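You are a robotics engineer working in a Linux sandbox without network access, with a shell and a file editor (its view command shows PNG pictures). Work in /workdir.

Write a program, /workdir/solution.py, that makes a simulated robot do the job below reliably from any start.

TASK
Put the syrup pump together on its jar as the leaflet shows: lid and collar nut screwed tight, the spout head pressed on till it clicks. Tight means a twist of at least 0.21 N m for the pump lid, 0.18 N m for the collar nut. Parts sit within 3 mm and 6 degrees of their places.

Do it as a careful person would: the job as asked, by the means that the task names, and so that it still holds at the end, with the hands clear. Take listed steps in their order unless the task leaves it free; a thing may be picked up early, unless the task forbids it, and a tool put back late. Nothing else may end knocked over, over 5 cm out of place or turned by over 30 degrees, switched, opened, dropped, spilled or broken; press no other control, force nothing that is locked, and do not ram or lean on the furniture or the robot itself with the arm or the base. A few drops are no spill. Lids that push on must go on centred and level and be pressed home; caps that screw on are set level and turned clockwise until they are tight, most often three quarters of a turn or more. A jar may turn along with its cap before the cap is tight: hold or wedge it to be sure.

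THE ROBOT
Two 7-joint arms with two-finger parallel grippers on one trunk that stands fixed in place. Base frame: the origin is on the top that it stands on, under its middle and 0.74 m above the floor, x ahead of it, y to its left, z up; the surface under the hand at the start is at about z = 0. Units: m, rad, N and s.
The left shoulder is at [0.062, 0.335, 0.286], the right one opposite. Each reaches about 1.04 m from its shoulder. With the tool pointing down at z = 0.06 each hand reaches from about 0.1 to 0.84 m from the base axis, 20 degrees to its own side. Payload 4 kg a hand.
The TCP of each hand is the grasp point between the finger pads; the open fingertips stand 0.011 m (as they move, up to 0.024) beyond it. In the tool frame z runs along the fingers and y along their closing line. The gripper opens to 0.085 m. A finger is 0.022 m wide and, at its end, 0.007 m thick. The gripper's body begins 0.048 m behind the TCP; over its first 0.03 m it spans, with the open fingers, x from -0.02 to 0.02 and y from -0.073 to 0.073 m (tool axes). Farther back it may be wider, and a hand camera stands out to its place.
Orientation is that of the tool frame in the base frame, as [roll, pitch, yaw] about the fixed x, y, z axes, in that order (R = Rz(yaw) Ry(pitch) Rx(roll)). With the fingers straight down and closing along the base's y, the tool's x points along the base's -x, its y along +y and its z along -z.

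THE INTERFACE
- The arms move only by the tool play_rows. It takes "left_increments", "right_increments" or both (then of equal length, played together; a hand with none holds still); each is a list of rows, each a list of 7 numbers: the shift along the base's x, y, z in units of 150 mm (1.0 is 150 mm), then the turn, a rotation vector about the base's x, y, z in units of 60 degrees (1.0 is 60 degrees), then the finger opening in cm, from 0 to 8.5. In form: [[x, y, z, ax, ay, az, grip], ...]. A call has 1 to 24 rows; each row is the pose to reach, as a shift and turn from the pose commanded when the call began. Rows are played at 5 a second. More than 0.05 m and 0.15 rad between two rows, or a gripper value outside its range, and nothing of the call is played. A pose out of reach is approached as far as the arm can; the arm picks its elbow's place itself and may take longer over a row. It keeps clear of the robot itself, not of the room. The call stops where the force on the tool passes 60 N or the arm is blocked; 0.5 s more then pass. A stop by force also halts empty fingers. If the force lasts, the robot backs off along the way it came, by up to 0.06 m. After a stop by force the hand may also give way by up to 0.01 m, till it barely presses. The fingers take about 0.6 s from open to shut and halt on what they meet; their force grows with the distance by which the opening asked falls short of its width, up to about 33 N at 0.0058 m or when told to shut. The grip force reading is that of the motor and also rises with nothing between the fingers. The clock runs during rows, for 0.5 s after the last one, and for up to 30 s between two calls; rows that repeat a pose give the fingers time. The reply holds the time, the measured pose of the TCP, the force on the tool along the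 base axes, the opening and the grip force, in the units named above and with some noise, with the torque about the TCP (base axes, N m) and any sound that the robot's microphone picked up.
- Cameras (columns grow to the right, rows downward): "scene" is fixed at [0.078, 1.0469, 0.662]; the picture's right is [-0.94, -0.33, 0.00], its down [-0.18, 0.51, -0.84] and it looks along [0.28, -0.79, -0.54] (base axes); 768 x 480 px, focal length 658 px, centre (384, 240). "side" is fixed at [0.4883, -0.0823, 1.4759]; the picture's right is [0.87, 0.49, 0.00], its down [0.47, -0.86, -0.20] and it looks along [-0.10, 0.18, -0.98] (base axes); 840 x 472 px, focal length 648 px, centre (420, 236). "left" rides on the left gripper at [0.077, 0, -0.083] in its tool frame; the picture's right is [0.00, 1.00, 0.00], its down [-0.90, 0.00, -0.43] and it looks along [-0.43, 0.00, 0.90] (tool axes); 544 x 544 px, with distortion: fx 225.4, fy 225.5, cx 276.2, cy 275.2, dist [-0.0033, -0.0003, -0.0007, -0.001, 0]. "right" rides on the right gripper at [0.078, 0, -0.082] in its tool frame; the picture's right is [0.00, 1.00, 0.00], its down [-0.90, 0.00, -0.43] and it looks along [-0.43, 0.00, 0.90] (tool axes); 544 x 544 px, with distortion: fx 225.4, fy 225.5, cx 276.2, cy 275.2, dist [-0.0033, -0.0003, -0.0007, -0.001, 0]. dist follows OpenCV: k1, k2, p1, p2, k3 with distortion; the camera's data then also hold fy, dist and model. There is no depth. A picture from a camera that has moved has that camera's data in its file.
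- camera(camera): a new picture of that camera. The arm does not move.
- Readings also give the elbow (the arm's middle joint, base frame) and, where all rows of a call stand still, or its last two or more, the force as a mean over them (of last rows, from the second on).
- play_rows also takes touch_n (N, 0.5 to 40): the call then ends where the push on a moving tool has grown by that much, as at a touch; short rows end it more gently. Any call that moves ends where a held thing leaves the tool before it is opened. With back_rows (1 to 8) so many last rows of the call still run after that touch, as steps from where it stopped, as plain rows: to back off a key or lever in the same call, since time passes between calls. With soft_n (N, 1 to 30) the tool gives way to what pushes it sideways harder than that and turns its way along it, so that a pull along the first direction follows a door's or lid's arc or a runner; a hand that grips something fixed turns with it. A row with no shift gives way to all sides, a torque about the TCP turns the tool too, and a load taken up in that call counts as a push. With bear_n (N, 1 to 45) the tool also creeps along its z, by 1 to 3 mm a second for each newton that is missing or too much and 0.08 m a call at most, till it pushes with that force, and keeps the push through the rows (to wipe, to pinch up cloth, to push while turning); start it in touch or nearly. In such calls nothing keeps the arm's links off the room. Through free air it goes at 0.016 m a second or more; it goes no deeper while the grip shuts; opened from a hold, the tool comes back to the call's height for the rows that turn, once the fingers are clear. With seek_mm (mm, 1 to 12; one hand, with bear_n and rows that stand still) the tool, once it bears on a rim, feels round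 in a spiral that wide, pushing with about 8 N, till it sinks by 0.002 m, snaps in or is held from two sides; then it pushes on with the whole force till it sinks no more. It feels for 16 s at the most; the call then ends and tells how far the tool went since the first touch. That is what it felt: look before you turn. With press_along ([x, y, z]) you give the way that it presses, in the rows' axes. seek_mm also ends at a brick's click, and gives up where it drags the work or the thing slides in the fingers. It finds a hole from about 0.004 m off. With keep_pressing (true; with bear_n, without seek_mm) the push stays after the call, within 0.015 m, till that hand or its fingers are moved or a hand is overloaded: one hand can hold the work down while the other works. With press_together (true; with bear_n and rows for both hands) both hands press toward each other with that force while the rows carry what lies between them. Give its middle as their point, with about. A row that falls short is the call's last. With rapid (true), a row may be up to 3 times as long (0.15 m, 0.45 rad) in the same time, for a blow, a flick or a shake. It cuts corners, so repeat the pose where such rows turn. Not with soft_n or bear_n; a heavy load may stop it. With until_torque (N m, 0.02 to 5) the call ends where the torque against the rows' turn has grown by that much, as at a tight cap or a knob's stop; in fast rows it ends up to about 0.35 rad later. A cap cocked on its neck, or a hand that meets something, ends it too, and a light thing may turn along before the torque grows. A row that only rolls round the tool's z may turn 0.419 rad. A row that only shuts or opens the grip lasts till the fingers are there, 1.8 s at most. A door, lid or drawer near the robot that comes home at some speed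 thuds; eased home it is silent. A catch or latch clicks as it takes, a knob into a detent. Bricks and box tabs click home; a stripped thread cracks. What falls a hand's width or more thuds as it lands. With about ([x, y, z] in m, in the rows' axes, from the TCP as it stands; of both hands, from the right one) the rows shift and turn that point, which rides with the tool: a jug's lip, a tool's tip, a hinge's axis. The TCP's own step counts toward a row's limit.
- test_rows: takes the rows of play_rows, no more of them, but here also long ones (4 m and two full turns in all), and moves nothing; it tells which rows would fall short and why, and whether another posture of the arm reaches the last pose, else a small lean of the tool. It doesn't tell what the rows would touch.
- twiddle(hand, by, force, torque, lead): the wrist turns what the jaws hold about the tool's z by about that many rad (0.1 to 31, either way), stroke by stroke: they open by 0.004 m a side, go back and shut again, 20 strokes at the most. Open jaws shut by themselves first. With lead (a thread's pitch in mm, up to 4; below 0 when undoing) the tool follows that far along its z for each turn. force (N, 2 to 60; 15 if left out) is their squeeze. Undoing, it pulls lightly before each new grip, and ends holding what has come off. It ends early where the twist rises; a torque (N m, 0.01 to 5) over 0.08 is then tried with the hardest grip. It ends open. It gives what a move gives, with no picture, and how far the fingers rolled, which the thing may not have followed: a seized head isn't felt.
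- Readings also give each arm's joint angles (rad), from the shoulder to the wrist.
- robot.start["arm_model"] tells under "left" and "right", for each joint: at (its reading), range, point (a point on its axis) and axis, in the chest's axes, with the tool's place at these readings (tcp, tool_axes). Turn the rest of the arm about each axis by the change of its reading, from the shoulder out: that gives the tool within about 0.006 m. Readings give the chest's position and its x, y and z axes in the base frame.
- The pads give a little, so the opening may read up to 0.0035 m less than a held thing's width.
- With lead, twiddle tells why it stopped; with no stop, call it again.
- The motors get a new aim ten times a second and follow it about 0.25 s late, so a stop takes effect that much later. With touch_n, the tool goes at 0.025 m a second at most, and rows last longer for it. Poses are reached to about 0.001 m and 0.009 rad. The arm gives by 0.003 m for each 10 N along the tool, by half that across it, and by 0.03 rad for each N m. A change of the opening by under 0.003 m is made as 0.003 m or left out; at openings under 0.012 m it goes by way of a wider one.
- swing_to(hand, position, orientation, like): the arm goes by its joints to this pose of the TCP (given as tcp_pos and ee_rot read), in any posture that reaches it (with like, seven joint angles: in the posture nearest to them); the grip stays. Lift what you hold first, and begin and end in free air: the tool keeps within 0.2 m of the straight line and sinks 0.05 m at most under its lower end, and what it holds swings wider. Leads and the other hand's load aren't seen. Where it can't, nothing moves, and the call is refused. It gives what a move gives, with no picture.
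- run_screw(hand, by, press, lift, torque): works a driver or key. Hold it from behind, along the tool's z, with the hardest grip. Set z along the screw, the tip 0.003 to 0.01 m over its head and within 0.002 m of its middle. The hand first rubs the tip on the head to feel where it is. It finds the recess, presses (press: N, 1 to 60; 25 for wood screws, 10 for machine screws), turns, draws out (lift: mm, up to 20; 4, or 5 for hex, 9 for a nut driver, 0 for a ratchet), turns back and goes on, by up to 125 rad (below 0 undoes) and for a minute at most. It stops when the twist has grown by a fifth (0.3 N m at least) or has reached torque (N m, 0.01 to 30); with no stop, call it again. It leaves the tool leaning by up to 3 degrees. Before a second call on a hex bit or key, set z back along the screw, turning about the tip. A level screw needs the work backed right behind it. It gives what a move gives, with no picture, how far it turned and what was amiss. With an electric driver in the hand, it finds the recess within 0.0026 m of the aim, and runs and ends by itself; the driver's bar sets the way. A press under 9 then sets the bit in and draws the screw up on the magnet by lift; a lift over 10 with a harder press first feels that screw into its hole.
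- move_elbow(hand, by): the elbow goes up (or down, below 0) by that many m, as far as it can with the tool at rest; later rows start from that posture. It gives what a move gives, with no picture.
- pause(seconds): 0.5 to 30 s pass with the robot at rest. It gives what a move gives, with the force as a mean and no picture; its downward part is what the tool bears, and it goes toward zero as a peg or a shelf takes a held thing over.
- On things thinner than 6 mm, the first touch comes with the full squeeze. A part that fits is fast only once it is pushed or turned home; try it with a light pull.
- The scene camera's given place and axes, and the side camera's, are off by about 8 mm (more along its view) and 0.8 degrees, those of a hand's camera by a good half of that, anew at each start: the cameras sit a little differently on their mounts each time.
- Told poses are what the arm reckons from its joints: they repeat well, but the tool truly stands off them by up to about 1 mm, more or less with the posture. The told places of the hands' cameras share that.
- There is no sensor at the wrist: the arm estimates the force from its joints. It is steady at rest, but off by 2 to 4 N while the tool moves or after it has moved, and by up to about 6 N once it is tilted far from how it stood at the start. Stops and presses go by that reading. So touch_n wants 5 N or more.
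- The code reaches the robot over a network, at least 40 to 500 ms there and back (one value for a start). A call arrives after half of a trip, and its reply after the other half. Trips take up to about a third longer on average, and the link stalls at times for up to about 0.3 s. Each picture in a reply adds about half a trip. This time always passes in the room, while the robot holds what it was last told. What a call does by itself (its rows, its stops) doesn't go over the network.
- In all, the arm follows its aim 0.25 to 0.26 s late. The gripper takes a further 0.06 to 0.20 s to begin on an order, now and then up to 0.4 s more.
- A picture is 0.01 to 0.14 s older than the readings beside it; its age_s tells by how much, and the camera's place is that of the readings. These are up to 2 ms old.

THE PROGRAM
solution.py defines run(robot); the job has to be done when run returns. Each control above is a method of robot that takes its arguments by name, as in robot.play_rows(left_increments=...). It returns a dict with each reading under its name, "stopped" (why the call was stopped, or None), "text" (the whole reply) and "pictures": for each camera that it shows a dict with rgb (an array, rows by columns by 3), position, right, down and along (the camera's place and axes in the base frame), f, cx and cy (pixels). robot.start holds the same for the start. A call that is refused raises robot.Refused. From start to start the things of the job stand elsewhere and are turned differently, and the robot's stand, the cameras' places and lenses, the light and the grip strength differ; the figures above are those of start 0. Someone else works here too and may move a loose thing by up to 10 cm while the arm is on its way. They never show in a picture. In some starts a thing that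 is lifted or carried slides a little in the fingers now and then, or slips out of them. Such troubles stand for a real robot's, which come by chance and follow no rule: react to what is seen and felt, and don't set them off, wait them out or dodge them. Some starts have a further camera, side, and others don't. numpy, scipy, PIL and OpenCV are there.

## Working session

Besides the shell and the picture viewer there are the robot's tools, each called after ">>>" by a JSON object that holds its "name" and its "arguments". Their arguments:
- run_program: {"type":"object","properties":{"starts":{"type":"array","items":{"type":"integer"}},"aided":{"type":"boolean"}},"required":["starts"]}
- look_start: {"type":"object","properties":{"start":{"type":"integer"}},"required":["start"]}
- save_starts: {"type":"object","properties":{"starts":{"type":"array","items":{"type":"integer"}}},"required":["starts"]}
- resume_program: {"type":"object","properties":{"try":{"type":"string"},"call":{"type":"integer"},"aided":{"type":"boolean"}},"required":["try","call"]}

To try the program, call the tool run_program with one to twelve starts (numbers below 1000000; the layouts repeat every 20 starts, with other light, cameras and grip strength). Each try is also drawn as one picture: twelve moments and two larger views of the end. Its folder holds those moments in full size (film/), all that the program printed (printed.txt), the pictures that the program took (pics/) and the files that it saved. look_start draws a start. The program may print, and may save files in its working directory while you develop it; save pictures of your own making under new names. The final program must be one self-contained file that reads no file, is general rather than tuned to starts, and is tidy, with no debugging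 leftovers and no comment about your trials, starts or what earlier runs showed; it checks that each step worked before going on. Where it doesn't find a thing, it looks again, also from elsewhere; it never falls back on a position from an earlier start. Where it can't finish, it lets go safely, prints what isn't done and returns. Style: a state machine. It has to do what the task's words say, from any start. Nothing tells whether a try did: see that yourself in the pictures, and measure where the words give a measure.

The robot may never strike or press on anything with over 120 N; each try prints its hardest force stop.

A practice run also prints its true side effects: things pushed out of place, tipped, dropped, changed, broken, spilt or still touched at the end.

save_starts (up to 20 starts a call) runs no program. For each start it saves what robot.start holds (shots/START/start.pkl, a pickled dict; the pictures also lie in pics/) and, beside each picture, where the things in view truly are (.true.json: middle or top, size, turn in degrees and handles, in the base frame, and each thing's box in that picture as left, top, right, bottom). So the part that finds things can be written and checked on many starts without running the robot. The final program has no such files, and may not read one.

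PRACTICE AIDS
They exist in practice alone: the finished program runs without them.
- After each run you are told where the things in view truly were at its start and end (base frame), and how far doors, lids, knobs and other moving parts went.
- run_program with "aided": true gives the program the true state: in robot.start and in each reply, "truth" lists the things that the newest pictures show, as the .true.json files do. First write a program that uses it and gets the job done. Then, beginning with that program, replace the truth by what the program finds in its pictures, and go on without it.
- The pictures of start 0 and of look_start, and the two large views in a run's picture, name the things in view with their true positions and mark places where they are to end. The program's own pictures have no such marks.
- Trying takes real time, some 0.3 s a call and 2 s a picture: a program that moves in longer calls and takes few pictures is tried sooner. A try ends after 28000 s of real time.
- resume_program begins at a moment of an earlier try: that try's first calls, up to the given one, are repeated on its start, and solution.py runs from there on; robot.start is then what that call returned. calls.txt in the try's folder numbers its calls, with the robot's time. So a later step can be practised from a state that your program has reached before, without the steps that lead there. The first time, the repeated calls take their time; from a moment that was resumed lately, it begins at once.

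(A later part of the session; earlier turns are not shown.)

View /workdir/view/s.png

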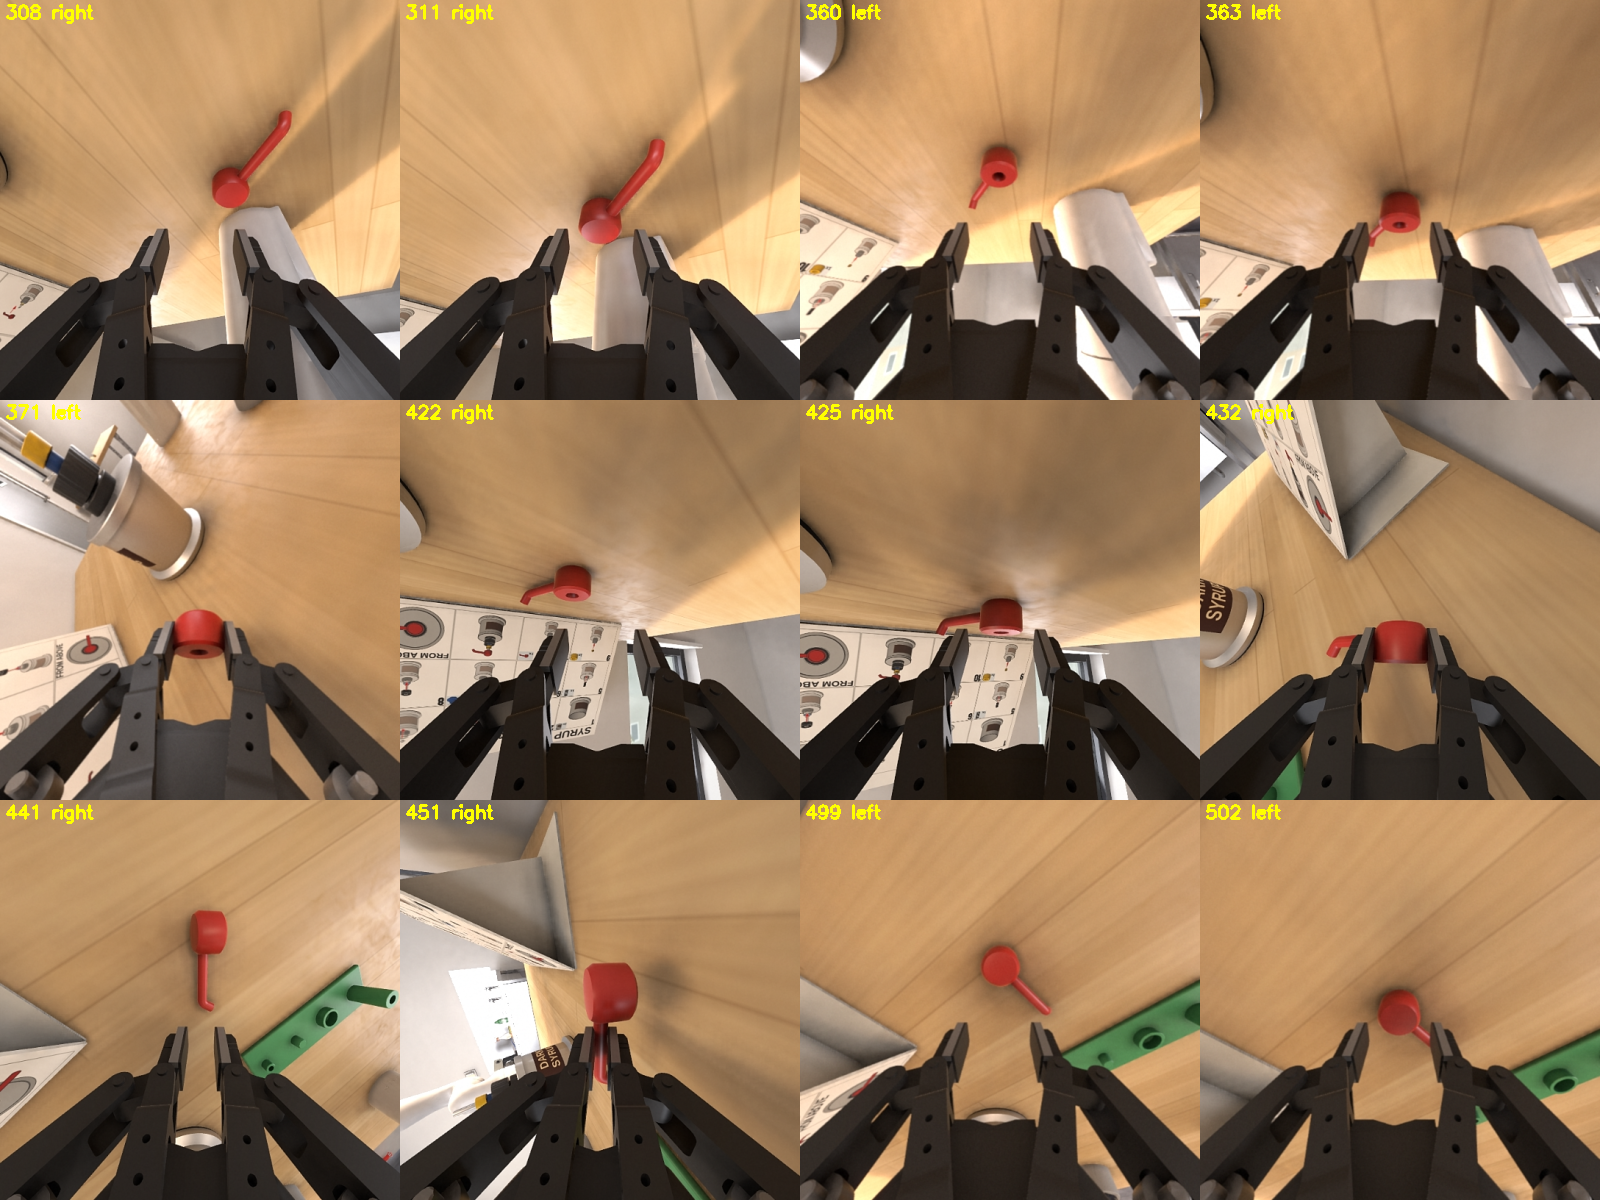

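```bash
cd /workdir && md5sum solution.py runs/056_start383/solution.py runs/055_start273/solution.py && wc -l solution.py && sed -n 1,32p solution.py && grep -nE "open\(|pickle|truth|imwrite|np\.save|np\.load|TODO|debug|start [0-9]|trial[s ]" solution.py; cat runs/055_*/printed.txt runs/056_*/printed.txt | sort | uniq -c | sort -rn
```

```text
b74daacb7662376e22c2b1de764064dc  solution.py
b74daacb7662376e22c2b1de764064dc  runs/056_start383/solution.py
b74daacb7662376e22c2b1de764064dc  runs/055_start273/solution.py
2320 solution.py
import warnings
from collections import Counter, namedtuple
from contextlib import suppress
from functools import partial
from itertools import chain, islice

import cv2
import numpy as np
from scipy import ndimage
from scipy.spatial.transform import Rotation

warnings.filterwarnings("ignore", "Gimbal lock")

# ----------------------------------------------------------------------------
# Geometry: a pose is a 4 x 4 matrix; lengths are in metres, angles in radians
# ----------------------------------------------------------------------------

UP = np.array([0.0, 0.0, 1.0])
DEGREE = np.pi / 180
inverse = np.linalg.inv


class Setback(Exception):
    """A step did not work out; the state machine takes a fresh look and tries again."""


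def score_of(item):
    """The score or cost that leads a tuple."""
    return item[0]


def length(v):
1355:    step, trials = max(0.0015, thing.size / 5), []
1361:        trials += sorted(sweep, key=score_of, reverse=True)[:3]
1362:    best = max(trials, key=score_of)[0]
1364:             for score, pose in trials if score > 0.7 * best for angle in windings(thing)]
     24 the pump is put together
      2 approach: the spout head is not where it was
      2 approach: the portion ring is not where it was
      1 approach: the pump lid is not where it was
      1 approach: the guide bush is not where it was
      1 align: a move ended early: stopped in row 7 (right hand): the held thing left the tool; the commanded pose is now the measured one
      1 align: a move ended early: stopped in row 7 (left hand): the held thing left the tool; the commanded pose is now the measured one
```

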